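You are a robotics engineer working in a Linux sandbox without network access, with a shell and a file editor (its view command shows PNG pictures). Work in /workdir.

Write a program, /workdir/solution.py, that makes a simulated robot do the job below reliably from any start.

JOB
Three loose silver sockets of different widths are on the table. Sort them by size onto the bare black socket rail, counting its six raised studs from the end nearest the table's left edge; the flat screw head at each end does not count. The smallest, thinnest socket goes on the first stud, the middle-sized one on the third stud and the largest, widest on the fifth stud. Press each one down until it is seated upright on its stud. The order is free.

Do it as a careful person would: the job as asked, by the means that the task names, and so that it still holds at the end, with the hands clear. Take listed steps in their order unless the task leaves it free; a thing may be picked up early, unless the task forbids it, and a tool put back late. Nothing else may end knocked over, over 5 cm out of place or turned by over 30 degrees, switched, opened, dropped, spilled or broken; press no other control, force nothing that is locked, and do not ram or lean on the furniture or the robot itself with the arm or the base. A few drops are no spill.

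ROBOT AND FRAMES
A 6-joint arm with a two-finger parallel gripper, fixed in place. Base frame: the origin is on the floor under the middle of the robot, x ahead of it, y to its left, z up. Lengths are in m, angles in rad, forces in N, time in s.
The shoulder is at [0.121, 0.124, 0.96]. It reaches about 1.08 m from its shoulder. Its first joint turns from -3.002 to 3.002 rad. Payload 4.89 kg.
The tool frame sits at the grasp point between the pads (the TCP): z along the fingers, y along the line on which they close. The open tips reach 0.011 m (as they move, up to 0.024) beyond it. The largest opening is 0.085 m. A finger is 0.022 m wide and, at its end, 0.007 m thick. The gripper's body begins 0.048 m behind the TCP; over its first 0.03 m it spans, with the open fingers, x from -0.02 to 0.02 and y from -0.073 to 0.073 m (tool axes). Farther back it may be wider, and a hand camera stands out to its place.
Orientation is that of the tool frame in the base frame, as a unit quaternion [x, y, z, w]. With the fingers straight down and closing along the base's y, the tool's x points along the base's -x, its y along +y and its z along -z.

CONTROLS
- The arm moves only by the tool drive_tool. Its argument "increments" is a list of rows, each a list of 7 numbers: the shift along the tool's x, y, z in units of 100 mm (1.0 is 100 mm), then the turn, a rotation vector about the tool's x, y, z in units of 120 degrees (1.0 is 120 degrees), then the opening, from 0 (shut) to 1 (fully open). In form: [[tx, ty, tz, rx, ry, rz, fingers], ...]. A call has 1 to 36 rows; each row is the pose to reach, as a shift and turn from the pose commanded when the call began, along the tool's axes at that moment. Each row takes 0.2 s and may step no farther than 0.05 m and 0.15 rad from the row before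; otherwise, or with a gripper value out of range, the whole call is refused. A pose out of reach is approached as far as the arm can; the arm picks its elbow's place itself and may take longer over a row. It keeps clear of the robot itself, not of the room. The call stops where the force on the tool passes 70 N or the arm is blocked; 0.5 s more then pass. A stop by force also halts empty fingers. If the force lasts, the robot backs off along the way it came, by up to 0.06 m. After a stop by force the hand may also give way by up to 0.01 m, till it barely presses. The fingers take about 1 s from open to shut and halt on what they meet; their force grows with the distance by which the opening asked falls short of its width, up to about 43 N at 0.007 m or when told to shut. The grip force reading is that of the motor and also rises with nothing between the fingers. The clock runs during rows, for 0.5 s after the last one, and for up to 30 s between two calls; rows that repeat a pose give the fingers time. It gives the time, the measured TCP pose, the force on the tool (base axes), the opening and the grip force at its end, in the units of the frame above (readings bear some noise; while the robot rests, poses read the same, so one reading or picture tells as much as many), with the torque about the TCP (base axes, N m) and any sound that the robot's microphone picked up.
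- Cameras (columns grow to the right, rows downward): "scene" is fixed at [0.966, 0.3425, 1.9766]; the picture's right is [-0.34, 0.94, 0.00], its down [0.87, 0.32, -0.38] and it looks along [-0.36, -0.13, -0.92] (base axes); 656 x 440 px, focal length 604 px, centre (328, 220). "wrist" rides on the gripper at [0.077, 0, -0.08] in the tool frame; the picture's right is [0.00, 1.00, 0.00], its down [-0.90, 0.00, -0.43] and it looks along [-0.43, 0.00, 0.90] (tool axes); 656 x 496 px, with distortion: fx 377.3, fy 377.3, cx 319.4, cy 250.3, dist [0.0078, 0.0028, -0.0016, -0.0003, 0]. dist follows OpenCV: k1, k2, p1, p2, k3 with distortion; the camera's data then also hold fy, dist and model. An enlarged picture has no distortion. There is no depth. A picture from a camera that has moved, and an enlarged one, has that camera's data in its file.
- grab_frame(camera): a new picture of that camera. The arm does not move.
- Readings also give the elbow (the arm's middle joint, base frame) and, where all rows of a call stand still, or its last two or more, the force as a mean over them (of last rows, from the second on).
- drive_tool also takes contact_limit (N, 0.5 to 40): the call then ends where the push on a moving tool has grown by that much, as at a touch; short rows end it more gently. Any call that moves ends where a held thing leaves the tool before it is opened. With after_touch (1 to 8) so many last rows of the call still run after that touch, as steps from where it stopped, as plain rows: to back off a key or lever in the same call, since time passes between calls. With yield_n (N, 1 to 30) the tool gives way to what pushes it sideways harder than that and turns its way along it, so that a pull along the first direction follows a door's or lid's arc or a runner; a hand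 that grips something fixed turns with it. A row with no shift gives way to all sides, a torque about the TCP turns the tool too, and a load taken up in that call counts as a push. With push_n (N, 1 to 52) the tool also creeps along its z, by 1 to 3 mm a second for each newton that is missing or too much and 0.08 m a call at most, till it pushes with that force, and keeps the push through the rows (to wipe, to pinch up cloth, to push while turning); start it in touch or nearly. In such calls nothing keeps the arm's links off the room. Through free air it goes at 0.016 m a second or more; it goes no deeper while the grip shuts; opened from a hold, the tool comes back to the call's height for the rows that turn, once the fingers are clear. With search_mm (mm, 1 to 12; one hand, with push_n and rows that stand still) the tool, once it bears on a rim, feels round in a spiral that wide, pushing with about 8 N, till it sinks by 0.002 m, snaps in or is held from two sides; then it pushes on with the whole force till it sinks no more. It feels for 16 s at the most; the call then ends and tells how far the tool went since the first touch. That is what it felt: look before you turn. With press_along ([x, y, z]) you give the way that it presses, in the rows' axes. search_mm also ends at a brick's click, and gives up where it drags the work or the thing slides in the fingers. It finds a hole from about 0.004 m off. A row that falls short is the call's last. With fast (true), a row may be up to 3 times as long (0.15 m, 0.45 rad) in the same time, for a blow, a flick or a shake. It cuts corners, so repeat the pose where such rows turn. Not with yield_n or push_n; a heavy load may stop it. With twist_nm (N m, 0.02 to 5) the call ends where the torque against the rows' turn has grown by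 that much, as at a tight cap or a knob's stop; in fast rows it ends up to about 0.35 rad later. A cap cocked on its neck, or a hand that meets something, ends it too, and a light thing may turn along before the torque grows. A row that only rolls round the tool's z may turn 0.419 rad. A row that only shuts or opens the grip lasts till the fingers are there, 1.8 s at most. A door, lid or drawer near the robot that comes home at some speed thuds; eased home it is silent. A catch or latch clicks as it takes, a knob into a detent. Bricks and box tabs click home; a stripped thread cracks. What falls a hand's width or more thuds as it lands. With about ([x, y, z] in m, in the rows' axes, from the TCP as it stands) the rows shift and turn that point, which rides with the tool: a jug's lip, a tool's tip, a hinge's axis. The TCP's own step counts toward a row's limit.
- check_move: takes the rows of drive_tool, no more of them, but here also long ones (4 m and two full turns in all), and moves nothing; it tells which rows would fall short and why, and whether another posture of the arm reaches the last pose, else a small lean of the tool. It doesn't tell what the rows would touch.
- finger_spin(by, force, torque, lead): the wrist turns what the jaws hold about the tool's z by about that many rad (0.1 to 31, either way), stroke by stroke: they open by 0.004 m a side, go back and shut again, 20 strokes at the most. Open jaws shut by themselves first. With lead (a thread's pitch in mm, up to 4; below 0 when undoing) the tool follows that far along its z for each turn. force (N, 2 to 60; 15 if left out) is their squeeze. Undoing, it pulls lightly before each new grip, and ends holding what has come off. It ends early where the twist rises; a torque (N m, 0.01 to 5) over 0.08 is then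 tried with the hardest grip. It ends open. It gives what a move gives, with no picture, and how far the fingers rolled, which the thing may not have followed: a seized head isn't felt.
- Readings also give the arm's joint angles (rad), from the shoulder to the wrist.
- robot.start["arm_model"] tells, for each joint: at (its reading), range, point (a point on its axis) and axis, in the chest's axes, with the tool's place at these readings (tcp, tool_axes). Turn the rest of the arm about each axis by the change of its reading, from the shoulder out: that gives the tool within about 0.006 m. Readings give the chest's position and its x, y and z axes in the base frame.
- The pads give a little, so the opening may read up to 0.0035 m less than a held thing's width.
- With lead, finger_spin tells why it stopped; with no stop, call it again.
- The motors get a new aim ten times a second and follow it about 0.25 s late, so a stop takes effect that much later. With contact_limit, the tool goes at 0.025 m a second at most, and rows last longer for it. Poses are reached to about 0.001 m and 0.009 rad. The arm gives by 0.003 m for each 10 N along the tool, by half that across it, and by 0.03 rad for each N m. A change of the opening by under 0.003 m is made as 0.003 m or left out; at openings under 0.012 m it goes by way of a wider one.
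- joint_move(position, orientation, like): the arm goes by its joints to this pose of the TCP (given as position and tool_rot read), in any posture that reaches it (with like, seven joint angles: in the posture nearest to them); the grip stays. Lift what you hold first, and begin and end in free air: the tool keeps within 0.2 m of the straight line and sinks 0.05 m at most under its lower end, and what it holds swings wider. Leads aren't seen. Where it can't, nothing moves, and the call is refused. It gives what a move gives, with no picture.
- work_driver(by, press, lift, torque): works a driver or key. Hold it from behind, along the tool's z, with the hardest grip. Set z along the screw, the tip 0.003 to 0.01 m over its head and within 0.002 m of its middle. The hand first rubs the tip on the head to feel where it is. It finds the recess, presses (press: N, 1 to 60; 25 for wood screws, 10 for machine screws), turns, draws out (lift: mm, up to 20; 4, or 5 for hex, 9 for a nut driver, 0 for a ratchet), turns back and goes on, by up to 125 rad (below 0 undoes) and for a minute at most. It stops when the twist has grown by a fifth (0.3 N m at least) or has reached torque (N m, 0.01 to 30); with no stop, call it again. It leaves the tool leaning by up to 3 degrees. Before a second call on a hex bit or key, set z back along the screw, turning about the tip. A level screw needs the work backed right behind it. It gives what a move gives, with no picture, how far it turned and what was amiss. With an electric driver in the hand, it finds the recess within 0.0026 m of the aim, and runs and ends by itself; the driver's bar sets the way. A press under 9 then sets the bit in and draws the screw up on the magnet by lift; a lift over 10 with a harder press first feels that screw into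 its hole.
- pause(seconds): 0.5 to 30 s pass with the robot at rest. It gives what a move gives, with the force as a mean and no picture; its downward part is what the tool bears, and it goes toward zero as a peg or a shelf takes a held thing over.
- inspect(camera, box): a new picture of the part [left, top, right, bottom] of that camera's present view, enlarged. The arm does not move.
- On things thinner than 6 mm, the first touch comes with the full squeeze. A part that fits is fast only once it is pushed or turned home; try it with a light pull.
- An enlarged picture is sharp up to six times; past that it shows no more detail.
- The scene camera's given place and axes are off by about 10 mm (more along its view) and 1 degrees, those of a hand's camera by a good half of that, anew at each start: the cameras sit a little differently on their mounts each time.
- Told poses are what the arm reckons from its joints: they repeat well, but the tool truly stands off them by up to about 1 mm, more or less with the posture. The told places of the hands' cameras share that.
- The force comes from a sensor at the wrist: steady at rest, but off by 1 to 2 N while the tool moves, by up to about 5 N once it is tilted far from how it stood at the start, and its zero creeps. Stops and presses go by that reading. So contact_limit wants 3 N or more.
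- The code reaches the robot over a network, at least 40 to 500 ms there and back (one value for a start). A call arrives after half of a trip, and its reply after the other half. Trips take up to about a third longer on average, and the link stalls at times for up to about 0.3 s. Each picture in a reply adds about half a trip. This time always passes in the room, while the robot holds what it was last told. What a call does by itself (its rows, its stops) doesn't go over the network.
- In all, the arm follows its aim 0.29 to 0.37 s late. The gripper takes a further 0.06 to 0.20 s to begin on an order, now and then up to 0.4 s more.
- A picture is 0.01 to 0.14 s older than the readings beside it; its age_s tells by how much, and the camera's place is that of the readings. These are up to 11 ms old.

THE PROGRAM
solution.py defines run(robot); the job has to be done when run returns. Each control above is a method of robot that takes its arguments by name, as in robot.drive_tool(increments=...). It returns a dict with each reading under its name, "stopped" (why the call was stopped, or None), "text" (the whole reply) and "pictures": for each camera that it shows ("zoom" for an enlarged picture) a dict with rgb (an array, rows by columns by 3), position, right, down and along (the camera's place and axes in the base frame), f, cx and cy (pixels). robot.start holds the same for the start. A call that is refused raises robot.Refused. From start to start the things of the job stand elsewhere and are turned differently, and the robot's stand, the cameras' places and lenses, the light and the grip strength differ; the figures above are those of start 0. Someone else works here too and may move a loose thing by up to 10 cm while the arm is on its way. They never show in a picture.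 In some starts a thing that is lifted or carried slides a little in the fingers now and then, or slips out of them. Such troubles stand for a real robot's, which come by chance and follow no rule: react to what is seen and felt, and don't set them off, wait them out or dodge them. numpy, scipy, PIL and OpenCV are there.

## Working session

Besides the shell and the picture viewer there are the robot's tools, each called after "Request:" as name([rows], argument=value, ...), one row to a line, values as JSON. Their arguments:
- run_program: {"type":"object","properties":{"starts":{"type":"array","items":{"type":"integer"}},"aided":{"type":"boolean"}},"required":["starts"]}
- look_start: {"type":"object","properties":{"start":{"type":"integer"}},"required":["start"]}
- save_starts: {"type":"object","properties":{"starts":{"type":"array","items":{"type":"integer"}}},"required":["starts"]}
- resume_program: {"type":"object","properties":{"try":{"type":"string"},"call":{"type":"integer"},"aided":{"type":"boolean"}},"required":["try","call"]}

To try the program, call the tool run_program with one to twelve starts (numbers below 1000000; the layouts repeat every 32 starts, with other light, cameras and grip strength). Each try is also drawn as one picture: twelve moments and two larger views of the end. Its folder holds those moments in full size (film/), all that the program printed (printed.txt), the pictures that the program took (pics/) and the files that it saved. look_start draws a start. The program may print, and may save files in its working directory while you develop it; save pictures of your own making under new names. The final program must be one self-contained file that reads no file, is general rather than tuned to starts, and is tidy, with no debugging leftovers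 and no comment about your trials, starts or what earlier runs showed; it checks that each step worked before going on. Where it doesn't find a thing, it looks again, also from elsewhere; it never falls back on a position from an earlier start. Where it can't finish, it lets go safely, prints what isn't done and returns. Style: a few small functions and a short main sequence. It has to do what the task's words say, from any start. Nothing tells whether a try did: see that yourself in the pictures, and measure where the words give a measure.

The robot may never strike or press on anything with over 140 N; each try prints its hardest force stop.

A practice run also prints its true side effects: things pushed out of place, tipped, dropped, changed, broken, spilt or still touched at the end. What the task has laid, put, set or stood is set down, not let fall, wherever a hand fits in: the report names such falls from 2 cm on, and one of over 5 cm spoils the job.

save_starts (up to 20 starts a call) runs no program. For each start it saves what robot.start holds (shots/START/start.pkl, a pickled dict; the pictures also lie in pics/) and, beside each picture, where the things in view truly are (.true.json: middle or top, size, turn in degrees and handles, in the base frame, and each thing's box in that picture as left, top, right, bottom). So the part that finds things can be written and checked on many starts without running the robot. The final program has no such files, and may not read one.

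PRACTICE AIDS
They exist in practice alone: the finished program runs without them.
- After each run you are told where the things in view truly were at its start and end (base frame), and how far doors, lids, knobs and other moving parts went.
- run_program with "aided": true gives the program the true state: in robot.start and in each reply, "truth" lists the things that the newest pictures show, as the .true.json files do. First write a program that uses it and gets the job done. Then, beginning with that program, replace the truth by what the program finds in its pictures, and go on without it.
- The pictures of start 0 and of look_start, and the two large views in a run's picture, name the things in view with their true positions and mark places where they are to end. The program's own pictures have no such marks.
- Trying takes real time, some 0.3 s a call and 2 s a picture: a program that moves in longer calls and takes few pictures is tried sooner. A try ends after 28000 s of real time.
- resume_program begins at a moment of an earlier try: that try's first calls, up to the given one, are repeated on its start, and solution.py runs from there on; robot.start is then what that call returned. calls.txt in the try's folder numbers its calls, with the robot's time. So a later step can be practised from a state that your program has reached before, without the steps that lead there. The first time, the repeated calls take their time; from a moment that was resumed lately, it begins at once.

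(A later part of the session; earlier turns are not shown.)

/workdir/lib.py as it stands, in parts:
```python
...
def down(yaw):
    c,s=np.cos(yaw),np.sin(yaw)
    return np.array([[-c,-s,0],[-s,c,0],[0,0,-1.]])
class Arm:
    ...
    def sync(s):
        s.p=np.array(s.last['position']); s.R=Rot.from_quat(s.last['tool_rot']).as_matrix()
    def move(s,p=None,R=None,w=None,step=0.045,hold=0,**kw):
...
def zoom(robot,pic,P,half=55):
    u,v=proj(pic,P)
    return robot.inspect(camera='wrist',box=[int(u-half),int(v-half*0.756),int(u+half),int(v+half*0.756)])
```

View /workdir/m.png

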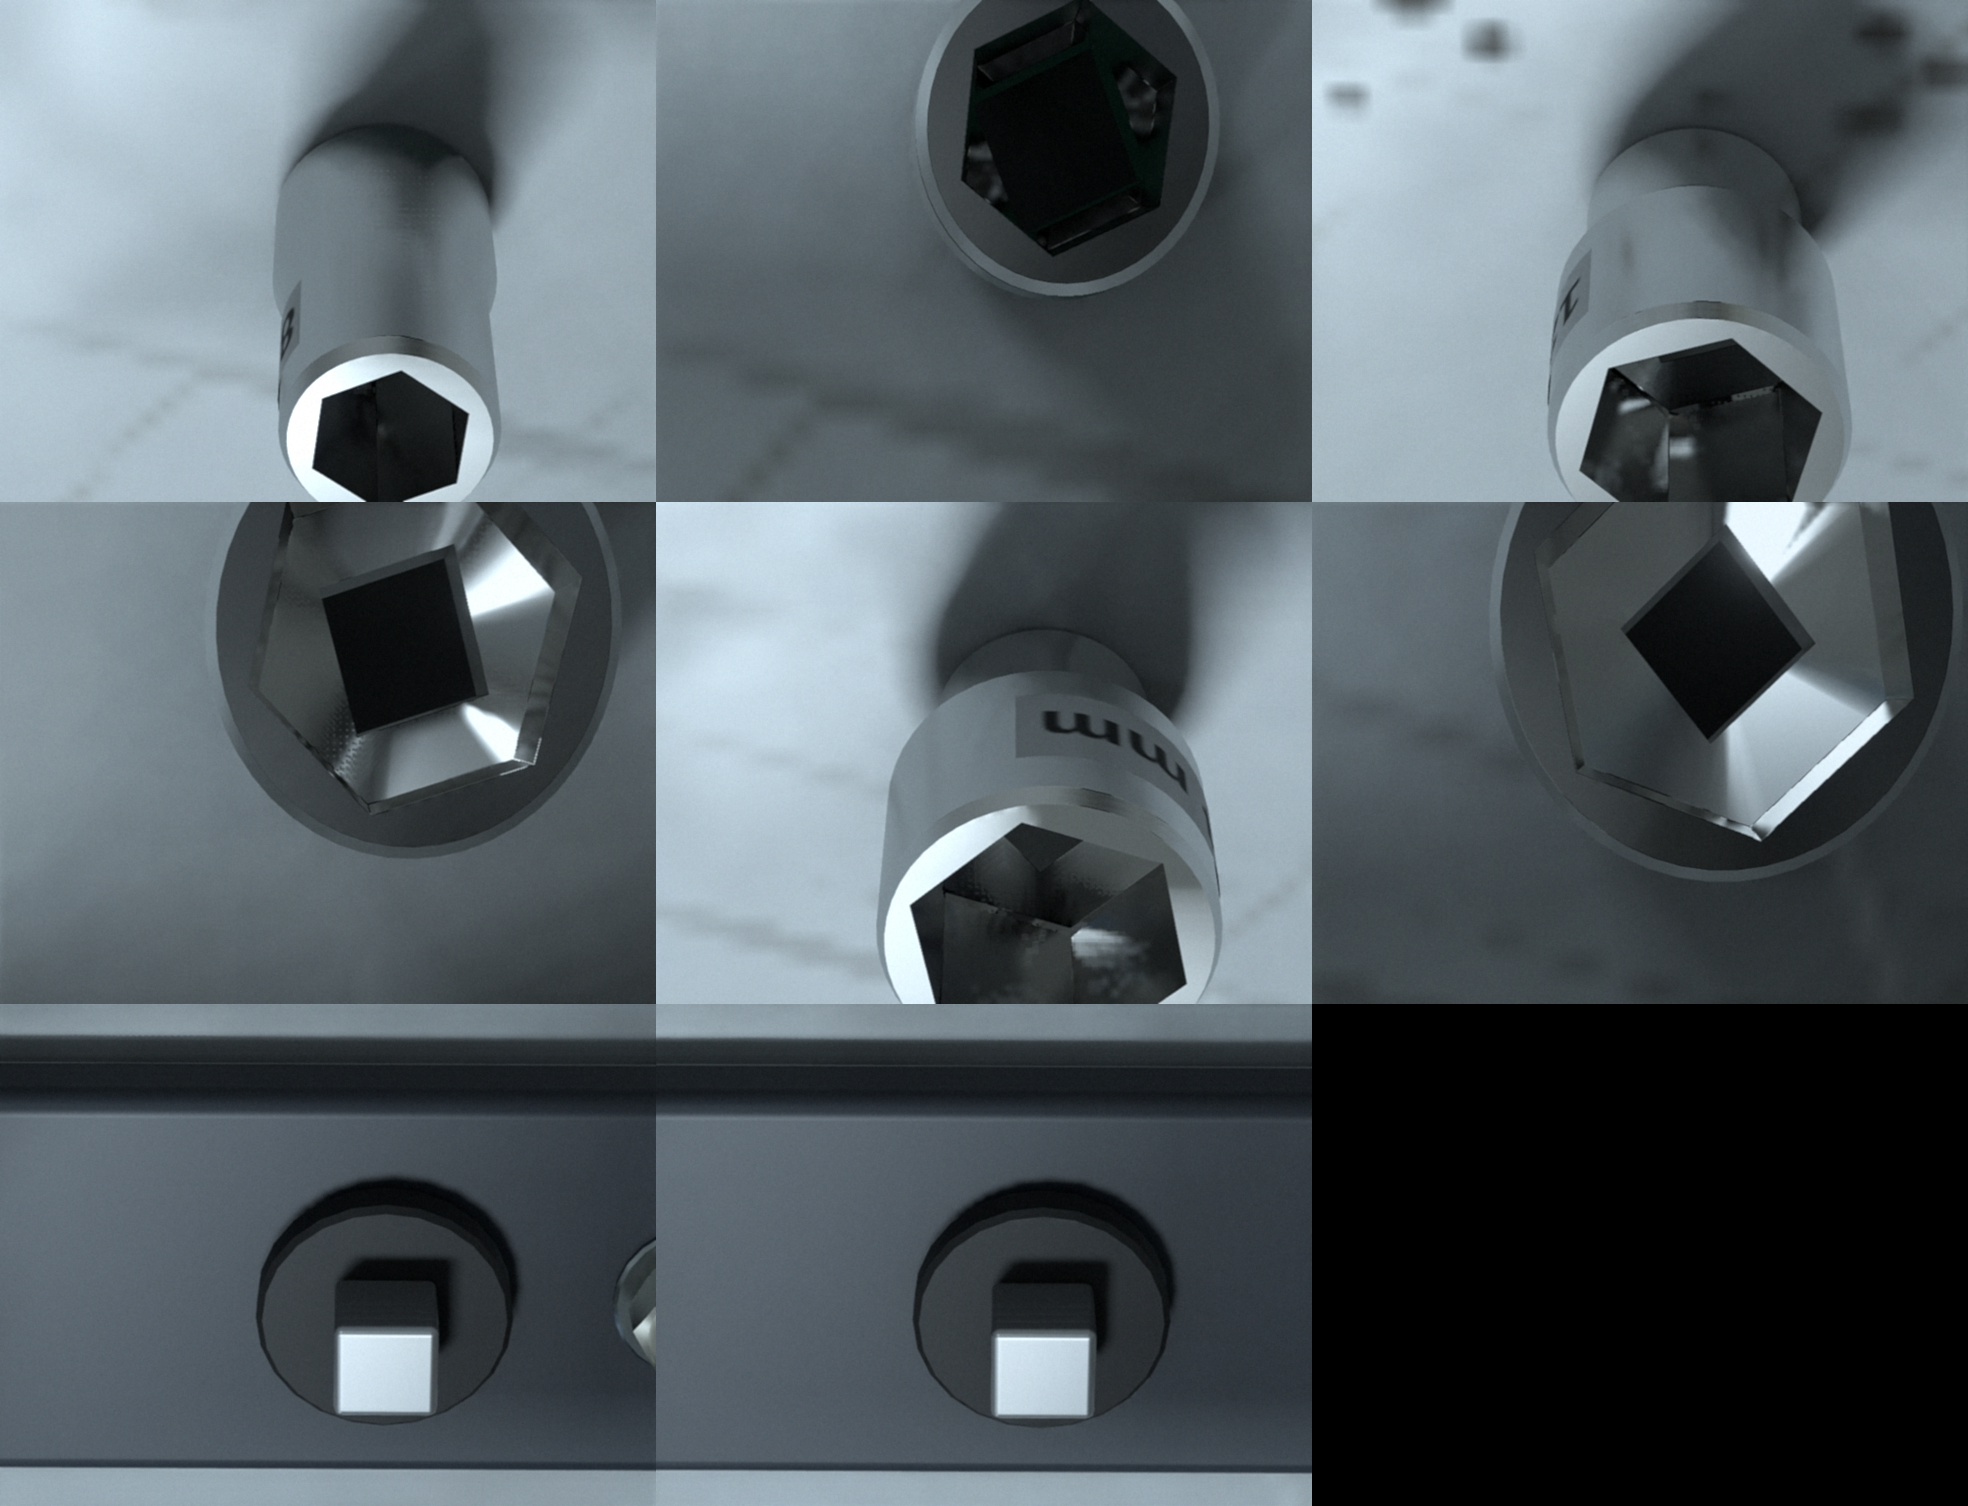

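View /workdir/runs/004_start4/film.png

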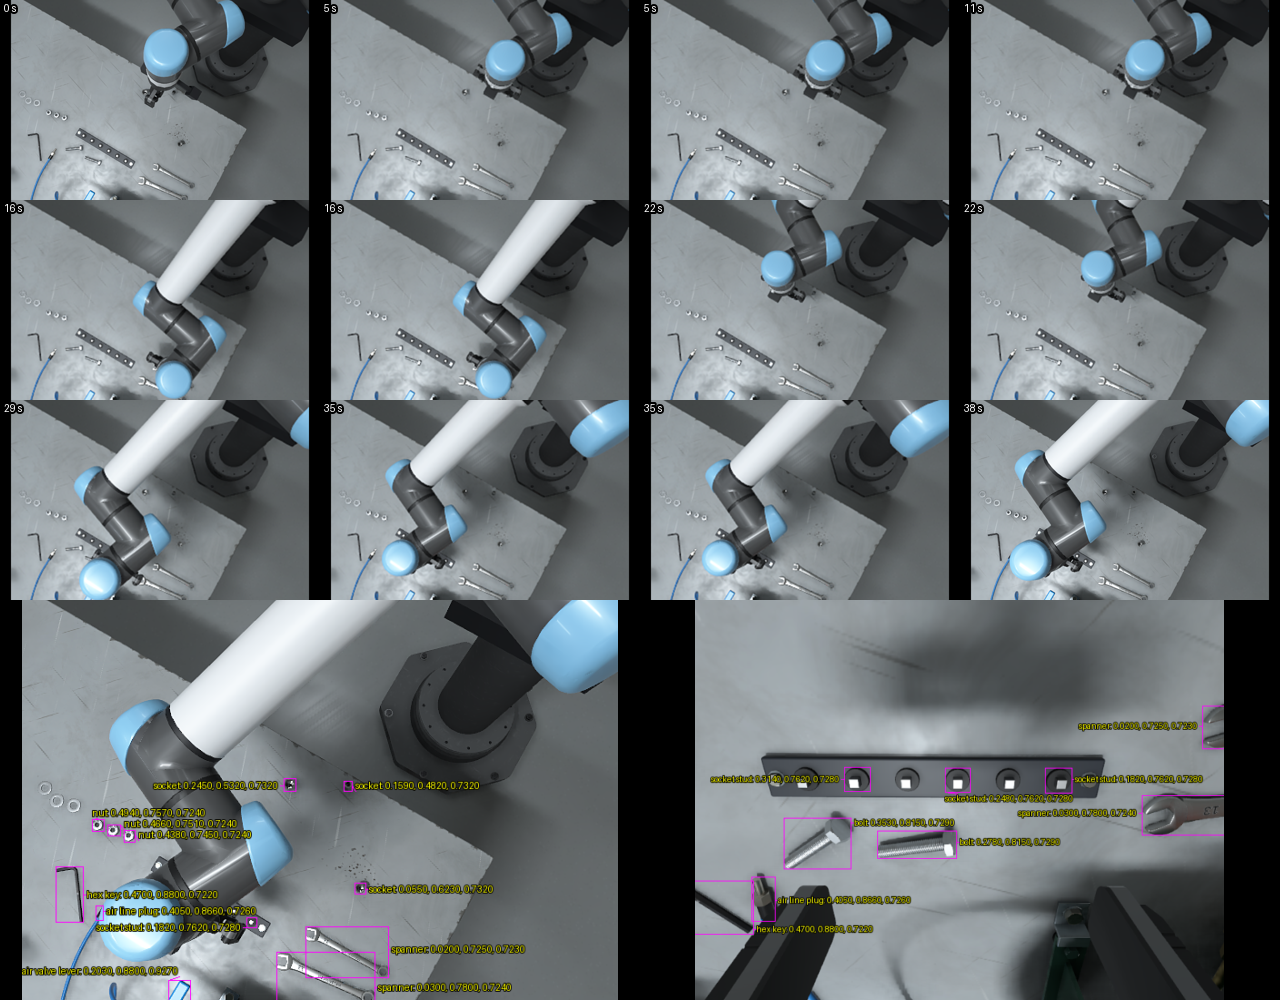

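```bash
cd /workdir; cat lib.py > solution.py; cat >> solution.py <<'E'
def short(r):
    return ' | '.join(l for l in r['text'].split('\n') if not l.startswith(('chest','elbow','joint')))
def run(robot):
    th=robot.start['truth']
    socks=[t for t in th if t['name']=='socket']; studs=[t for t in th if t['name']=='socket stud']
    a=Arm(robot)
    u=np.array(studs[2]['centre'])-studs[0]['centre']; yaw=np.arctan2(u[1],u[0])+np.pi/2
    R=down(yaw)
    r=a.move([*studs[1]['centre'][:2],0.98]-0.15*np.array([np.cos(yaw),np.sin(yaw),0]),R)
    def snap(P):
        pic=robot.grab_frame(camera='wrist')['pictures']['wrist']
        return zoom(robot,pic,P,70)
    for k,(t,st) in enumerate(zip(socks,studs)):
        c=np.array(t['centre']); s=np.array(st['centre'])
        gy=yaw+(np.radians(t['yaw'])-yaw+np.pi/4)%(np.pi/2)-np.pi/4
        a.move([c[0],c[1],0.80],down(gy),w=0.04)
        a.move([c[0],c[1],0.7545],step=0.02)
        snap(c+[0,0,.005])
        r=a.move(w=0,hold=2); print('grip',short(r))
        snap(c+[0,0,.005])
        r=a.move([c[0],c[1],0.79]); print('lift',short(r))
        snap(a.p-[0,0,.018])
        a.move([s[0],s[1],0.79],R)
        r=a.move([s[0],s[1],0.7745]); print('over',short(r))
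        snap(a.p-[0,0,.025])
        r=a.move([s[0],s[1],0.762],step=0.002,contact_limit=5); print('touch',short(r))
        snap(a.p-[0,0,.025])
        r=a.move(hold=3,push_n=30,search_mm=3); a.sync(); print('search',short(r))
        print([x for x in snap(a.p-[0,0,.025])['truth'] if x['name']=='socket'])
        r=a.move(w=0.035,hold=2); print('open',short(r))
        a.move(a.p+[0,0,0.04])
        print([x for x in snap(s+[0,0,.01])['truth'] if x['name']=='socket'])
E
```

```text
(no output)
```

Request:
run_program(starts=[4], aided=true)

```text
start 4: the program ran to its end; ended at 95 s after 73 calls; force stops 0; side effects: none; picture: runs/005_start4/film.png
truly, at the start (base frame, m): socket middle [0.159, 0.482, 0.732], turned 113.0 degrees; socket stud middle [0.182, 0.762, 0.728], turned 0.0 degrees; socket middle [0.055, 0.623, 0.732], turned 106.0 degrees; socket stud middle [0.248, 0.762, 0.728], turned 0.0 degrees; socket middle [0.245, 0.532, 0.732], turned -49.0 degrees; socket stud middle [0.314, 0.762, 0.728], turned 0.0 degrees; spanner middle [0.02, 0.725, 0.723], turned 3.0 degrees; air valve lever middle [0.203, 0.88, 0.927], turned to 0.0 degrees (shut 0.0, open 90.0); spanner middle [0.03, 0.78, 0.724], turned 8.0 degrees; bolt middle [0.278, 0.815, 0.729], turned 10.0 degrees; bolt middle [0.353, 0.815, 0.729], turned 35.0 degrees; nut middle [0.438, 0.745, 0.724], turned 0.0 degrees; nut middle [0.466, 0.751, 0.724], turned 25.0 degrees; nut middle [0.494, 0.757, 0.724], turned 50.0 degrees
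truly, at the end (base frame, m): socket middle [0.182, 0.762, 0.743], turned 90.0 degrees; socket stud middle [0.182, 0.762, 0.728], turned 0.0 degrees; socket middle [0.248, 0.762, 0.743], turned 91.0 degrees; socket stud middle [0.248, 0.762, 0.728], turned 0.0 degrees; socket middle [0.314, 0.762, 0.742], turned -89.0 degrees; socket stud middle [0.314, 0.762, 0.728], turned 0.0 degrees; bolt middle [0.353, 0.815, 0.729], turned 35.0 degrees; bolt middle [0.278, 0.815, 0.729], turned 10.0 degrees; nut middle [0.438, 0.745, 0.724], turned 0.0 degrees; air line plug middle [0.405, 0.866, 0.726], turned 0.0 degrees; nut middle [0.466, 0.751, 0.724], turned 25.0 degrees; nut middle [0.494, 0.757, 0.724], turned 50.0 degrees; hex key middle [0.47, 0.88, 0.722], turned -50.0 degrees; air valve lever middle [0.203, 0.88, 0.927], turned to 0.0 degrees (shut 0.0, open 90.0); washer middle [0.55, 0.75, 0.721], turned 0.0 degrees; washer middle [0.58, 0.758, 0.721], turned 0.0 degrees
truly, parts that move: air valve lever turns from 0 (shut) to 90 (open) degrees: 0 at the start, 0 to 0 on the way, 0 at the end; drain cock turns from 0 (shut) to 90 (open) degrees: 0 at the start, 0 to 0 on the way, 0 at the end
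 -49.0, 'tilt': 0, 'foot_top_z': [0.72, 0.745]}]
grip time_s: 72.9 | position: [0.2453, 0.5327, 0.7545] | tool_rot: [0.91, -0.416, 0.001, 0.0] | wrist_force: [0.1, -0.2, 0.5] | mean force: [0.0, -0.24, 0.29] | moment: [0.06, -0.02, 0.01] | width: 0.0191 | finger_force: 43.7
lift time_s: 75.0 | position: [0.2454, 0.5327, 0.7896] | tool_rot: [0.91, -0.416, 0.001, 0.0] | wrist_force: [0.3, -0.7, 0.1] | moment: [0.12, 0.02, -0.01] | width: 0.0191 | finger_force: 43.8
over time_s: 79.2 | position: [0.3144, 0.7628, 0.7746] | tool_rot: [0.708, -0.707, 0.002, -0.001] | wrist_force: [0.4, -0.5, 0.7] | moment: [0.1, 0.05, 0.0] | width: 0.0191 | finger_force: 43.4
touch time_s: 82.4 | position: [0.3143, 0.7624, 0.7652] | tool_rot: [0.708, -0.707, 0.003, -0.001] | wrist_force: [-1.0, -0.6, 2.2] | moment: [0.08, -0.12, 0.02] | width: 0.0191 | finger_force: 43.8 | stopped in row 7: the force on the tool changed by as much as was asked; the commanded pose now lies on the row's line, as far along as the tool got
search time_s: 90.0 | position: [0.3136, 0.7609, 0.7632] | tool_rot: [0.708, -0.706, -0.009, -0.017] | wrist_force: [0.3, -1.4, 0.8] | mean force: [-0.57, -0.82, 9.27] | moment: [0.04, -0.08, 0.02] | width: 0.0191 | finger_force: 43.9 | the tool went since the first touch: [-0.0006, -0.0017, -0.0016] | heard: snap | stopped in row 4: it sank and bears again, or is held from two sides; the commanded pose is now the measured one
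[{'name': 'socket', 'centre': [0.182, 0.762, 0.743], 'size': [0.014, 0.014, 0.025], 'yaw': 90.0, 'tilt': 0, 'foot_top_z': [0.73, 0.755]}, {'name': 'socket', 'centre': [0.248, 0.762, 0.743], 'size': [0.017, 0.017, 0.025], 'yaw': 91.0, 'tilt': 0, 'foot_top_z': [0.73, 0.755]}, {'name': 'socket', 'centre': [0.314, 0.762, 0.742], 'size': [0.019, 0.019, 0.025], 'yaw': -89.0, 'tilt': 2, 'foot_top_z': [0.729, 0.755]}]
open time_s: 92.9 | position: [0.3137, 0.7614, 0.7641] | tool_rot: [0.708, -0.706, -0.009, -0.017] | wrist_force: [-0.2, -0.6, 0.9] | mean force: [0.07, -0.9, 0.78] | moment: [0.1, -0.05, 0.0] | width: 0.0353 | finger_force: 0.1
[{'name': 'socket', 'centre': [0.182, 0.762, 0.743], 'size': [0.014, 0.014, 0.025], 'yaw': 90.0, 'tilt': 0, 'foot_top_z': [0.73, 0.755]}, {'name': 'socket', 'centre': [0.248, 0.762, 0.743], 'size': [0.017, 0.017, 0.025], 'yaw': 91.0, 'tilt': 0, 'foot_top_z': [0.73, 0.755]}, {'name': 'socket', 'centre': [0.314, 0.762, 0.742], 'size': [0.019, 0.019, 0.025], 'yaw': -89.0, 'tilt': 0, 'foot_top_z': [0.729, 0.754]}]
```

```bash
cd /workdir; grep -v '^\[' runs/005_start4/printed.txt; grep '^\[' runs/005_start4/printed.txt | cut -c1-460; cat > mont.py <<'E'
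import cv2,glob,numpy as np,sys
pat=sys.argv[1]; nc=int(sys.argv[2]) if len(sys.argv)>2 else 4; w=int(sys.argv[3]) if len(sys.argv)>3 else 480
f=sorted(glob.glob(pat))
if len(sys.argv)>4: f=f[slice(*[int(x) if x else None for x in sys.argv[4].split(':')])]
g=[]
for x in f:
    im=cv2.resize(cv2.imread(x),(w,int(w*0.756)),interpolation=cv2.INTER_AREA); cv2.putText(im,x.split('/')[-3][:12]+'/'+x.split('/')[-1][:-4] if x.count('/')>2 else x.split('/')[-1][:-4],(3,14),0,0.45,(0,255,255),1); g.append(im)
while len(g)%nc:g.append(g[0]*0)
cv2.imwrite('m.png',np.vstack([np.hstack(g[r:r+nc]) for r in range(0,len(g),nc)]))
E
python3 mont.py 'runs/005_start4/pics/*zoom*.png' 7 280
```

```text
grip time_s: 10.2 | position: [0.1588, 0.4817, 0.7547] | tool_rot: [0.834, -0.551, 0.0, 0.001] | wrist_force: [0.0, -0.3, 0.5] | mean force: [0.0, -0.13, 0.75] | moment: [0.04, -0.03, -0.02] | width: 0.0122 | finger_force: 43.5
lift time_s: 12.2 | position: [0.159, 0.4817, 0.7908] | tool_rot: [0.834, -0.551, 0.0, 0.001] | wrist_force: [0.0, -1.0, 1.1] | moment: [0.15, -0.03, -0.01] | width: 0.0122 | finger_force: 44.1
over time_s: 16.5 | position: [0.1821, 0.7618, 0.7742] | tool_rot: [0.709, -0.705, 0.0, 0.001] | wrist_force: [-0.4, -1.0, 1.0] | moment: [0.16, -0.08, 0.0] | width: 0.0122 | finger_force: 43.7
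touch time_s: 19.7 | position: [0.182, 0.7619, 0.7652] | tool_rot: [0.709, -0.705, 0.0, 0.001] | wrist_force: [-0.1, -1.1, 1.9] | moment: [0.14, -0.02, 0.0] | width: 0.0122 | finger_force: 43.1 | stopped in row 7: the force on the tool changed by as much as was asked; the commanded pose now lies on the row's line, as far along as the tool got
search time_s: 29.2 | position: [0.183, 0.7612, 0.7655] | tool_rot: [0.708, -0.706, -0.019, 0.001] | wrist_force: [0.1, -0.7, 2.3] | mean force: [-1.25, -1.94, 9.43] | moment: [0.03, 0.0, 0.01] | width: 0.0122 | finger_force: 44.0 | the tool went since the first touch: [0.0009, -0.001, 0.0002] | stopped in row 4: it sank and bears again, or is held from two sides; the commanded pose is now the measured one
open time_s: 32.0 | position: [0.1832, 0.761, 0.7644] | tool_rot: [0.708, -0.706, -0.019, 0.001] | wrist_force: [0.1, -0.8, 0.6] | mean force: [0.24, -0.71, 0.99] | moment: [0.12, 0.0, 0.0] | width: 0.0353 | finger_force: 0.1
grip time_s: 40.7 | position: [0.0549, 0.6231, 0.7536] | tool_rot: [0.798, -0.603, -0.001, -0.001] | wrist_force: [-0.5, -0.3, 0.5] | mean force: [-0.58, -0.29, 0.61] | moment: [0.05, -0.11, -0.02] | width: 0.0173 | finger_force: 43.8
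lift time_s: 42.7 | position: [0.0551, 0.6232, 0.7887] | tool_rot: [0.798, -0.603, -0.001, -0.001] | wrist_force: [0.1, -0.8, 0.7] | moment: [0.11, 0.01, 0.0] | width: 0.0173 | finger_force: 44.0
over time_s: 48.5 | position: [0.2484, 0.7626, 0.7731] | tool_rot: [0.707, -0.707, -0.001, 0.001] | wrist_force: [-0.5, -0.8, 1.2] | moment: [0.12, -0.09, 0.0] | width: 0.0173 | finger_force: 43.7
touch time_s: 51.9 | position: [0.2483, 0.7625, 0.7644] | tool_rot: [0.707, -0.707, -0.001, 0.001] | wrist_force: [-0.1, -1.3, 1.4] | moment: [0.15, -0.02, 0.01] | width: 0.0173 | finger_force: 43.3 | stopped in row 7: the force on the tool changed by as much as was asked; the commanded pose now lies on the row's line, as far along as the tool got
search time_s: 61.6 | position: [0.2489, 0.7618, 0.7636] | tool_rot: [0.708, -0.706, -0.017, 0.001] | wrist_force: [-0.6, -1.3, 5.0] | mean force: [-1.66, -1.82, 9.24] | moment: [0.02, -0.04, 0.0] | width: 0.0173 | finger_force: 43.8 | the tool went since the first touch: [0.0006, -0.0007, -0.0008] | stopped in row 4: it sank and bears again, or is held from two sides; the commanded pose is now the measured one
open time_s: 64.4 | position: [0.249, 0.762, 0.7639] | tool_rot: [0.708, -0.706, -0.017, 0.001] | wrist_force: [0.0, 0.0, 1.4] | mean force: [-0.07, 0.14, 1.22] | moment: [0.0, -0.01, 0.0] | width: 0.0356 | finger_force: 0.1
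grip time_s: 72.9 | position: [0.2453, 0.5327, 0.7545] | tool_rot: [0.91, -0.416, 0.001, 0.0] | wrist_force: [0.1, -0.2, 0.5] | mean force: [0.0, -0.24, 0.29] | moment: [0.06, -0.02, 0.01] | width: 0.0191 | finger_force: 43.7
lift time_s: 75.0 | position: [0.2454, 0.5327, 0.7896] | tool_rot: [0.91, -0.416, 0.001, 0.0] | wrist_force: [0.3, -0.7, 0.1] | moment: [0.12, 0.02, -0.01] | width: 0.0191 | finger_force: 43.8
over time_s: 79.2 | position: [0.3144, 0.7628, 0.7746] | tool_rot: [0.708, -0.707, 0.002, -0.001] | wrist_force: [0.4, -0.5, 0.7] | moment: [0.1, 0.05, 0.0] | width: 0.0191 | finger_force: 43.4
touch time_s: 82.4 | position: [0.3143, 0.7624, 0.7652] | tool_rot: [0.708, -0.707, 0.003, -0.001] | wrist_force: [-1.0, -0.6, 2.2] | moment: [0.08, -0.12, 0.02] | width: 0.0191 | finger_force: 43.8 | stopped in row 7: the force on the tool changed by as much as was asked; the commanded pose now lies on the row's line, as far along as the tool got
search time_s: 90.0 | position: [0.3136, 0.7609, 0.7632] | tool_rot: [0.708, -0.706, -0.009, -0.017] | wrist_force: [0.3, -1.4, 0.8] | mean force: [-0.57, -0.82, 9.27] | moment: [0.04, -0.08, 0.02] | width: 0.0191 | finger_force: 43.9 | the tool went since the first touch: [-0.0006, -0.0017, -0.0016] | heard: snap | stopped in row 4: it sank and bears again, or is held from two sides; the commanded pose is now the measured one
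open time_s: 92.9 | position: [0.3137, 0.7614, 0.7641] | tool_rot: [0.708, -0.706, -0.009, -0.017] | wrist_force: [-0.2, -0.6, 0.9] | mean force: [0.07, -0.9, 0.78] | moment: [0.1, -0.05, 0.0] | width: 0.0353 | finger_force: 0.1
[{'name': 'socket', 'centre': [0.182, 0.762, 0.743], 'size': [0.014, 0.014, 0.025], 'yaw': 90.0, 'tilt': 2, 'foot_top_z': [0.73, 0.756]}, {'name': 'socket', 'centre': [0.055, 0.623, 0.732], 'size': [0.017, 0.017, 0.025], 'yaw': 106.0, 'tilt': 0, 'foot_top_z': [0.72, 0.745]}, {'name': 'socket', 'centre': [0.245, 0.532, 0.732], 'size': [0.019, 0.019, 0.025], 'yaw': -49.0, 'tilt': 0, 'foot_top_z': [0.72, 0.745]}]
[{'name': 'socket', 'centre': [0.182, 0.762, 0.743], 'size': [0.014, 0.014, 0.025], 'yaw': 90.0, 'tilt': 0, 'foot_top_z': [0.73, 0.755]}, {'name': 'socket', 'centre': [0.055, 0.623, 0.732], 'size': [0.017, 0.017, 0.025], 'yaw': 106.0, 'tilt': 0, 'foot_top_z': [0.72, 0.745]}, {'name': 'socket', 'centre': [0.245, 0.532, 0.732], 'size': [0.019, 0.019, 0.025], 'yaw': -49.0, 'tilt': 0, 'foot_top_z': [0.72, 0.745]}]
[{'name': 'socket', 'centre': [0.182, 0.762, 0.743], 'size': [0.014, 0.014, 0.025], 'yaw': 90.0, 'tilt': 0, 'foot_top_z': [0.73, 0.755]}, {'name': 'socket', 'centre': [0.248, 0.762, 0.743], 'size': [0.017, 0.017, 0.025], 'yaw': 91.0, 'tilt': 1, 'foot_top_z': [0.73, 0.756]}, {'name': 'socket', 'centre': [0.245, 0.532, 0.732], 'size': [0.019, 0.019, 0.025], 'yaw': -49.0, 'tilt': 0, 'foot_top_z': [0.72, 0.745]}]
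[{'name': 'socket', 'centre': [0.182, 0.762, 0.743], 'size': [0.014, 0.014, 0.025], 'yaw': 90.0, 'tilt': 0, 'foot_top_z': [0.73, 0.755]}, {'name': 'socket', 'centre': [0.248, 0.762, 0.743], 'size': [0.017, 0.017, 0.025], 'yaw': 91.0, 'tilt': 0, 'foot_top_z': [0.73, 0.755]}, {'name': 'socket', 'centre': [0.245, 0.532, 0.732], 'size': [0.019, 0.019, 0.025], 'yaw': -49.0, 'tilt': 0, 'foot_top_z': [0.72, 0.745]}]
[{'name': 'socket', 'centre': [0.182, 0.762, 0.743], 'size': [0.014, 0.014, 0.025], 'yaw': 90.0, 'tilt': 0, 'foot_top_z': [0.73, 0.755]}, {'name': 'socket', 'centre': [0.248, 0.762, 0.743], 'size': [0.017, 0.017, 0.025], 'yaw': 91.0, 'tilt': 0, 'foot_top_z': [0.73, 0.755]}, {'name': 'socket', 'centre': [0.314, 0.762, 0.742], 'size': [0.019, 0.019, 0.025], 'yaw': -89.0, 'tilt': 2, 'foot_top_z': [0.729, 0.755]}]
[{'name': 'socket', 'centre': [0.182, 0.762, 0.743], 'size': [0.014, 0.014, 0.025], 'yaw': 90.0, 'tilt': 0, 'foot_top_z': [0.73, 0.755]}, {'name': 'socket', 'centre': [0.248, 0.762, 0.743], 'size': [0.017, 0.017, 0.025], 'yaw': 91.0, 'tilt': 0, 'foot_top_z': [0.73, 0.755]}, {'name': 'socket', 'centre': [0.314, 0.762, 0.742], 'size': [0.019, 0.019, 0.025], 'yaw': -89.0, 'tilt': 0, 'foot_top_z': [0.729, 0.754]}]
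```

View /workdir/m.png

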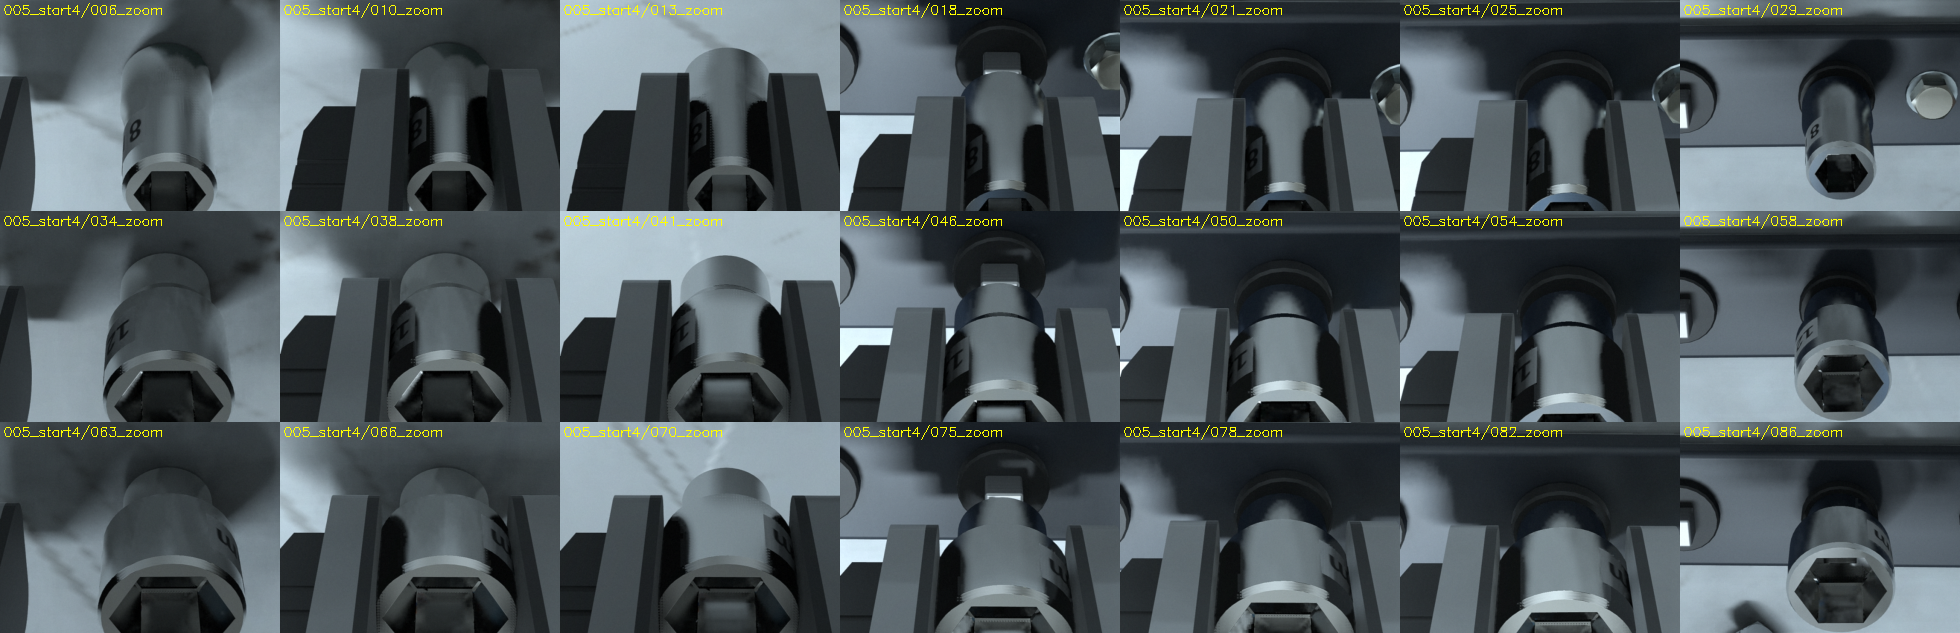

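```bash
cd /workdir; cat lib.py > solution.py; cat >> solution.py <<'E'
def short(r):
    return ' | '.join(l for l in r['text'].split('\n') if not l.startswith(('chest','elbow','joint','width','finger'))).replace('the commanded pose now lies on the row\'s line, as far along as the tool got','')
def run(robot):
    th=robot.start['truth']
    socks=[t for t in th if t['name']=='socket']; studs=[t for t in th if t['name']=='socket stud']
    a=Arm(robot)
    u=np.array(studs[2]['centre'])-studs[0]['centre']; yaw=np.arctan2(u[1],u[0])+np.pi/2
    R=down(yaw)
    r=a.move([*studs[1]['centre'][:2],0.98]-0.15*np.array([np.cos(yaw),np.sin(yaw),0]),R)
    def tr(k):
        x=[x for x in robot.grab_frame(camera='wrist')['truth'] if x['name']=='socket' and x['size'][0]==socks[k]['size'][0]]
        print('   ',[(y['centre'],y['yaw'],y['tilt'],y['foot_top_z']) for y in x])
    for k,(t,st) in enumerate(zip(socks,studs)):
        c=np.array(t['centre']); s=np.array(st['centre'])
        gy=yaw+(np.radians(t['yaw'])-yaw+np.pi/4)%(np.pi/2)-np.pi/4
        a.move([c[0],c[1],0.80],down(gy),w=0.04)
        a.move([c[0],c[1],0.7545],step=0.02)
        r=a.move(w=0,hold=2)
        r=a.move([c[0],c[1],0.79])
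        a.move([s[0],s[1],0.79],R)
        tests=[[(0,0,0),(0.5,0,0),(1,0,0),(1.5,0,0),(-0.5,0,0),(-1,0,0),(-1.5,0,0),(0,.5,0),(0,1,0),(0,1.5,0),(0,-.5,0),(0,-1,0),(0,-1.5,0)],[(0,0,4),(0,0,8),(0,0,12),(0,0,20),(0,0,30),(0,0,45),(0,0,-4),(0,0,-8),(0,0,-12)],[]][k]
        for dx,dy,da in tests+[(0,0,0)]:
            a.move([s[0]+dx/1e3,s[1]+dy/1e3,0.776],down(yaw+np.radians(da)))
            r=a.move(a.p-[0,0,0.013],step=0.002,contact_limit=4); print(k,dx,dy,da,r['position'],r['wrist_force'],r['moment'])
            if (dx,dy,da)!=(0,0,0) or k==0 and tests: 
                a.move(a.p+[0,0,0.01]); tests=tests[1:]
        tr(k)
        if k==0:
            a.move([s[0],s[1],0.776],R);r=a.move(a.p-[0,0,0.013],step=0.002,contact_limit=4)
        for j in range(9):
            r=a.move(a.p-[0,0,0.001],hold=2); print('press',short(r))
            if 'heard' in r['text'] or r['wrist_force'][2]>40: tr(k)
            if r['wrist_force'][2]>45: break
        tr(k)
        r=a.move(a.p+[0,0,0.001*(j-1)]); print('ease',short(r))
        r=a.move(w=0.035,hold=2); print('open',short(r))
        a.move(a.p+[0,0,0.04])
        tr(k)
E
```

```text
(no output)
```

Request:
run_program(starts=[4], aided=true)

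```text
start 4: the program ran to its end; ended at 206 s after 135 calls; force stops 0; side effects: none; picture: runs/006_start4/film.png
truly, at the start (base frame, m): socket middle [0.159, 0.482, 0.732], turned 113.0 degrees; socket stud middle [0.182, 0.762, 0.728], turned 0.0 degrees; socket middle [0.055, 0.623, 0.732], turned 106.0 degrees; socket stud middle [0.248, 0.762, 0.728], turned 0.0 degrees; socket middle [0.245, 0.532, 0.732], turned -49.0 degrees; socket stud middle [0.314, 0.762, 0.728], turned 0.0 degrees; spanner middle [0.02, 0.725, 0.723], turned 3.0 degrees; air valve lever middle [0.203, 0.88, 0.927], turned to 0.0 degrees (shut 0.0, open 90.0); spanner middle [0.03, 0.78, 0.724], turned 8.0 degrees; bolt middle [0.278, 0.815, 0.729], turned 10.0 degrees; bolt middle [0.353, 0.815, 0.729], turned 35.0 degrees; nut middle [0.438, 0.745, 0.724], turned 0.0 degrees; nut middle [0.466, 0.751, 0.724], turned 25.0 degrees; nut middle [0.494, 0.757, 0.724], turned 50.0 degrees
truly, at the end (base frame, m): socket middle [0.182, 0.762, 0.743], turned 100.0 degrees; socket stud middle [0.182, 0.762, 0.728], turned 0.0 degrees; socket middle [0.248, 0.762, 0.743], turned 90.0 degrees; socket stud middle [0.248, 0.762, 0.728], turned 0.0 degrees; socket middle [0.314, 0.762, 0.743], turned -90.0 degrees; socket stud middle [0.314, 0.762, 0.728], turned 0.0 degrees; bolt middle [0.353, 0.815, 0.729], turned 35.0 degrees; bolt middle [0.278, 0.815, 0.729], turned 10.0 degrees; nut middle [0.438, 0.745, 0.724], turned 0.0 degrees; air line plug middle [0.405, 0.866, 0.726], turned 0.0 degrees; nut middle [0.466, 0.751, 0.724], turned 25.0 degrees; nut middle [0.494, 0.757, 0.724], turned 50.0 degrees; hex key middle [0.47, 0.88, 0.722], turned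 -50.0 degrees; air valve lever middle [0.203, 0.88, 0.927], turned to 0.0 degrees (shut 0.0, open 90.0); washer middle [0.55, 0.75, 0.721], turned 0.0 degrees; washer middle [0.58, 0.758, 0.721], turned 0.0 degrees
truly, parts that move: air valve lever turns from 0 (shut) to 90 (open) degrees: 0 at the start, 0 to 0 on the way, 0 at the end; drain cock turns from 0 (shut) to 90 (open) degrees: 0 at the start, 0 to 0 on the way, 0 at the end
orce: [-0.1, -1.0, 1.2] | mean force: [-0.11, -0.96, 1.65] | moment: [0.16, -0.03, 0.0]
    [([0.248, 0.762, 0.743], 90.0, 0, [0.73, 0.755])]
2 0 0 0 [0.3143, 0.7618, 0.7659] [-0.4, -1.3, 2.1] [0.16, -0.05, -0.02]
    [([0.314, 0.762, 0.743], -90.0, 1, [0.73, 0.756])]
press time_s: 188.8 | position: [0.3142, 0.7618, 0.7658] | tool_rot: [0.71, -0.704, -0.001, 0.0] | wrist_force: [-0.6, -1.0, 4.3] | mean force: [-0.55, -1.07, 4.07] | moment: [0.14, -0.1, -0.02]
press time_s: 190.3 | position: [0.3143, 0.7618, 0.7658] | tool_rot: [0.71, -0.704, -0.001, 0.0] | wrist_force: [-0.6, -1.5, 6.1] | mean force: [-0.72, -1.48, 6.25] | moment: [0.13, -0.07, -0.01]
press time_s: 191.8 | position: [0.3143, 0.7619, 0.7657] | tool_rot: [0.71, -0.704, -0.001, 0.0] | wrist_force: [-0.9, -2.1, 8.1] | mean force: [-1.0, -2.07, 8.14] | moment: [0.12, -0.06, -0.03]
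press time_s: 193.3 | position: [0.3143, 0.7619, 0.7657] | tool_rot: [0.71, -0.704, -0.001, 0.0] | wrist_force: [-1.3, -2.7, 9.9] | mean force: [-1.28, -2.7, 10.09] | moment: [0.11, -0.07, -0.02]
press time_s: 194.8 | position: [0.3143, 0.7619, 0.7657] | tool_rot: [0.71, -0.704, -0.001, 0.0] | wrist_force: [-1.6, -3.2, 11.9] | mean force: [-1.57, -3.29, 12.03] | moment: [0.06, -0.07, -0.02]
press time_s: 196.3 | position: [0.3143, 0.762, 0.7656] | tool_rot: [0.71, -0.704, -0.001, 0.0] | wrist_force: [-2.1, -3.9, 13.7] | mean force: [-1.86, -3.86, 13.86] | moment: [0.06, -0.06, -0.02]
press time_s: 197.8 | position: [0.3143, 0.762, 0.7656] | tool_rot: [0.71, -0.704, -0.001, 0.0] | wrist_force: [-2.3, -4.2, 15.8] | mean force: [-2.18, -4.42, 15.79] | moment: [0.01, -0.05, -0.02]
press time_s: 199.4 | position: [0.3144, 0.762, 0.7656] | tool_rot: [0.71, -0.704, -0.001, 0.0] | wrist_force: [-2.5, -5.0, 18.0] | mean force: [-2.45, -5.01, 17.74] | moment: [0.02, -0.04, -0.01]
press time_s: 200.9 | position: [0.3144, 0.762, 0.7655] | tool_rot: [0.71, -0.704, -0.001, 0.0] | wrist_force: [-2.6, -5.6, 19.5] | mean force: [-2.73, -5.62, 19.66] | moment: [0.02, -0.01, -0.01]
    [([0.314, 0.763, 0.743], -90.0, 1, [0.73, 0.755])]
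ease time_s: 202.4 | position: [0.3143, 0.7619, 0.7657] | tool_rot: [0.71, -0.704, 0.0, 0.001] | wrist_force: [-1.1, -1.9, 6.8] | moment: [0.08, -0.08, -0.02]
open time_s: 204.8 | position: [0.3142, 0.7618, 0.7658] | tool_rot: [0.71, -0.704, 0.0, 0.001] | wrist_force: [-0.2, -0.7, 1.8] | mean force: [-0.41, -0.69, 1.93] | moment: [0.12, -0.06, -0.02]
    [([0.314, 0.762, 0.743], -90.0, 0, [0.73, 0.755])]
```

```bash
cd /workdir; cat runs/006_start4/printed.txt | sed 's/tool_rot: \[[^]]*\] | //; s/time_s: //'
```

```text
0 0 0 0 [0.1819, 0.7626, 0.7657] [0.7, -0.7, 1.3] [0.12, 0.08, -0.01]
0 0.5 0 0 [0.1824, 0.7619, 0.7658] [-0.1, 0.5, 1.4] [0.0, 0.0, 0.0]
0 1 0 0 [0.1823, 0.7621, 0.7658] [-0.6, -0.3, 1.0] [0.12, 0.04, 0.0]
0 1.5 0 0 [0.1829, 0.7618, 0.7668] [-2.9, -0.1, 0.2] [0.19, 0.18, 0.01]
0 -0.5 0 0 [0.1822, 0.7622, 0.7659] [0.3, -0.6, 1.6] [0.17, 0.15, 0.01]
0 -1 0 0 [0.1821, 0.762, 0.7658] [0.3, -0.4, 1.2] [0.04, 0.02, -0.02]
0 -1.5 0 0 [0.1815, 0.7621, 0.7658] [2.6, 0.3, 1.0] [0.13, -0.09, 0.01]
0 0 0.5 0 [0.1815, 0.7619, 0.7659] [0.6, -0.7, 1.4] [0.17, -0.09, -0.01]
0 0 1 0 [0.1817, 0.7627, 0.7659] [0.5, -1.4, 1.4] [0.15, -0.05, -0.01]
0 0 1.5 0 [0.1815, 0.7634, 0.7659] [-0.5, -2.3, 2.5] [0.14, -0.1, -0.01]
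0 0 -0.5 0 [0.1821, 0.7624, 0.7661] [0.0, 0.7, 1.9] [-0.01, -0.03, 0.01]
0 0 -1 0 [0.1819, 0.7612, 0.7664] [-0.6, -0.8, 1.4] [0.14, -0.11, -0.01]
0 0 -1.5 0 [0.182, 0.7603, 0.7669] [-0.2, -0.7, 1.5] [0.11, -0.07, 0.0]
0 0 0 0 [0.1821, 0.7623, 0.7665] [0.2, -1.1, 2.3] [0.16, 0.04, 0.0]
    [([0.182, 0.763, 0.744], 96.0, 8, [0.73, 0.757])]
press 81.2 | position: [0.1818, 0.7611, 0.7664] | wrist_force: [0.2, -0.5, 3.0] | mean force: [-0.06, -0.83, 2.86] | moment: [0.1, -0.01, -0.01]
press 82.8 | position: [0.1818, 0.7612, 0.7664] | wrist_force: [-0.2, -1.0, 5.1] | mean force: [-0.14, -1.01, 5.08] | moment: [0.13, -0.04, -0.01]
press 84.3 | position: [0.1819, 0.7614, 0.7663] | wrist_force: [-0.1, -1.2, 7.1] | mean force: [-0.19, -1.47, 7.1] | moment: [0.06, -0.01, 0.0]
press 85.8 | position: [0.182, 0.7615, 0.7662] | wrist_force: [-0.5, -2.5, 9.1] | mean force: [-0.45, -2.34, 9.19] | moment: [0.1, -0.01, 0.0]
press 87.3 | position: [0.1817, 0.7614, 0.7661] | wrist_force: [0.5, -1.9, 10.9] | mean force: [0.64, -1.8, 10.92] | moment: [0.09, -0.04, 0.0]
press 88.8 | position: [0.182, 0.7616, 0.7661] | wrist_force: [-0.8, -3.6, 13.3] | mean force: [-0.67, -3.55, 13.08] | moment: [0.02, -0.01, 0.0]
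press 90.3 | position: [0.1818, 0.7615, 0.766] | wrist_force: [0.4, -3.1, 15.0] | mean force: [0.25, -3.09, 14.7] | moment: [0.05, -0.01, 0.0]
press 91.7 | position: [0.1822, 0.7617, 0.766] | wrist_force: [-0.9, -4.4, 17.1] | mean force: [-0.82, -4.36, 17.02] | moment: [0.0, 0.0, 0.0]
press 93.3 | position: [0.182, 0.7618, 0.7659] | wrist_force: [-0.1, -3.9, 18.7] | mean force: [-0.06, -3.91, 18.6] | moment: [0.02, -0.02, 0.0]
    [([0.182, 0.762, 0.743], 97.0, 3, [0.73, 0.756])]
ease 94.8 | position: [0.1817, 0.7615, 0.7662] | wrist_force: [0.0, -1.0, 5.2] | moment: [0.07, -0.08, -0.01]
open 97.2 | position: [0.1818, 0.7615, 0.7664] | wrist_force: [0.2, -0.7, 0.8] | mean force: [0.02, -0.8, 0.85] | moment: [0.13, 0.02, -0.01]
    [([0.182, 0.762, 0.743], 100.0, 0, [0.73, 0.755])]
1 0 0 4 [0.2479, 0.7623, 0.7651] [0.0, -0.8, 1.1] [0.13, -0.03, -0.01]
1 0 0 8 [0.2479, 0.7623, 0.7652] [0.7, -0.7, 1.5] [0.14, 0.07, -0.01]
1 0 0 12 [0.2478, 0.762, 0.7652] [0.4, -0.9, 1.3] [0.13, 0.01, 0.0]
1 0 0 20 [0.2481, 0.7618, 0.7651] [-0.1, -1.5, 1.6] [0.22, -0.04, 0.01]
1 0 0 30 [0.2483, 0.7619, 0.765] [0.4, -0.9, 0.7] [0.13, 0.03, 0.01]
1 0 0 45 [0.248, 0.7619, 0.765] [-0.2, -0.3, 1.7] [0.04, -0.04, 0.01]
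1 0 0 -4 [0.248, 0.7622, 0.7651] [0.2, -0.7, 1.4] [0.12, -0.01, 0.0]
1 0 0 -8 [0.2482, 0.7622, 0.765] [0.0, -0.9, 1.9] [0.14, -0.04, -0.01]
1 0 0 -12 [0.2478, 0.7621, 0.7653] [0.3, -1.0, 0.7] [0.15, 0.02, -0.01]
1 0 0 0 [0.2476, 0.7619, 0.765] [0.0, -1.2, 1.5] [0.19, -0.04, 0.01]
    [([0.248, 0.762, 0.743], 90.0, 1, [0.73, 0.756])]
press 157.0 | position: [0.2476, 0.762, 0.765] | wrist_force: [-0.2, -1.1, 3.7] | mean force: [-0.05, -1.14, 3.53] | moment: [0.19, -0.07, 0.0]
press 158.5 | position: [0.2477, 0.7621, 0.7649] | wrist_force: [0.3, -1.3, 5.9] | mean force: [-0.19, -1.44, 5.8] | moment: [0.15, 0.02, 0.0]
press 160.0 | position: [0.2478, 0.7622, 0.7649] | wrist_force: [0.1, -1.9, 7.7] | mean force: [-0.27, -1.97, 7.71] | moment: [0.14, 0.01, 0.0]
press 161.5 | position: [0.248, 0.7623, 0.7649] | wrist_force: [-0.5, -2.7, 9.8] | mean force: [-0.52, -2.68, 9.64] | moment: [0.11, -0.01, 0.01]
press 163.0 | position: [0.2478, 0.7622, 0.7649] | wrist_force: [0.6, -2.0, 11.1] | mean force: [0.56, -2.05, 11.28] | moment: [0.13, -0.04, 0.0]
press 164.5 | position: [0.248, 0.7623, 0.7648] | wrist_force: [-0.8, -3.7, 13.6] | mean force: [-0.78, -3.7, 13.56] | moment: [0.07, -0.01, 0.0]
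press 166.0 | position: [0.2479, 0.7623, 0.7648] | wrist_force: [0.3, -3.2, 15.4] | mean force: [0.21, -3.19, 15.25] | moment: [0.1, -0.03, 0.0]
press 167.5 | position: [0.2481, 0.7624, 0.7648] | wrist_force: [-1.4, -5.2, 17.7] | mean force: [-1.21, -4.89, 17.48] | moment: [0.07, -0.02, 0.0]
press 169.0 | position: [0.248, 0.7623, 0.7648] | wrist_force: [-0.4, -4.3, 19.5] | mean force: [-0.33, -4.43, 19.1] | moment: [0.04, -0.05, 0.0]
    [([0.248, 0.762, 0.743], 90.0, 1, [0.73, 0.755])]
ease 170.5 | position: [0.2476, 0.7621, 0.7649] | wrist_force: [0.0, -1.3, 6.1] | moment: [0.1, -0.04, 0.0]
open 172.8 | position: [0.2477, 0.7621, 0.765] | wrist_force: [-0.1, -1.0, 1.2] | mean force: [-0.11, -0.96, 1.65] | moment: [0.16, -0.03, 0.0]
    [([0.248, 0.762, 0.743], 90.0, 0, [0.73, 0.755])]
2 0 0 0 [0.3143, 0.7618, 0.7659] [-0.4, -1.3, 2.1] [0.16, -0.05, -0.02]
    [([0.314, 0.762, 0.743], -90.0, 1, [0.73, 0.756])]
press 188.8 | position: [0.3142, 0.7618, 0.7658] | wrist_force: [-0.6, -1.0, 4.3] | mean force: [-0.55, -1.07, 4.07] | moment: [0.14, -0.1, -0.02]
press 190.3 | position: [0.3143, 0.7618, 0.7658] | wrist_force: [-0.6, -1.5, 6.1] | mean force: [-0.72, -1.48, 6.25] | moment: [0.13, -0.07, -0.01]
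press 191.8 | position: [0.3143, 0.7619, 0.7657] | wrist_force: [-0.9, -2.1, 8.1] | mean force: [-1.0, -2.07, 8.14] | moment: [0.12, -0.06, -0.03]
press 193.3 | position: [0.3143, 0.7619, 0.7657] | wrist_force: [-1.3, -2.7, 9.9] | mean force: [-1.28, -2.7, 10.09] | moment: [0.11, -0.07, -0.02]
press 194.8 | position: [0.3143, 0.7619, 0.7657] | wrist_force: [-1.6, -3.2, 11.9] | mean force: [-1.57, -3.29, 12.03] | moment: [0.06, -0.07, -0.02]
press 196.3 | position: [0.3143, 0.762, 0.7656] | wrist_force: [-2.1, -3.9, 13.7] | mean force: [-1.86, -3.86, 13.86] | moment: [0.06, -0.06, -0.02]
press 197.8 | position: [0.3143, 0.762, 0.7656] | wrist_force: [-2.3, -4.2, 15.8] | mean force: [-2.18, -4.42, 15.79] | moment: [0.01, -0.05, -0.02]
press 199.4 | position: [0.3144, 0.762, 0.7656] | wrist_force: [-2.5, -5.0, 18.0] | mean force: [-2.45, -5.01, 17.74] | moment: [0.02, -0.04, -0.01]
press 200.9 | position: [0.3144, 0.762, 0.7655] | wrist_force: [-2.6, -5.6, 19.5] | mean force: [-2.73, -5.62, 19.66] | moment: [0.02, -0.01, -0.01]
    [([0.314, 0.763, 0.743], -90.0, 1, [0.73, 0.755])]
ease 202.4 | position: [0.3143, 0.7619, 0.7657] | wrist_force: [-1.1, -1.9, 6.8] | moment: [0.08, -0.08, -0.02]
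open 204.8 | position: [0.3142, 0.7618, 0.7658] | wrist_force: [-0.2, -0.7, 1.8] | mean force: [-0.41, -0.69, 1.93] | moment: [0.12, -0.06, -0.02]
    [([0.314, 0.762, 0.743], -90.0, 0, [0.73, 0.755])]
```

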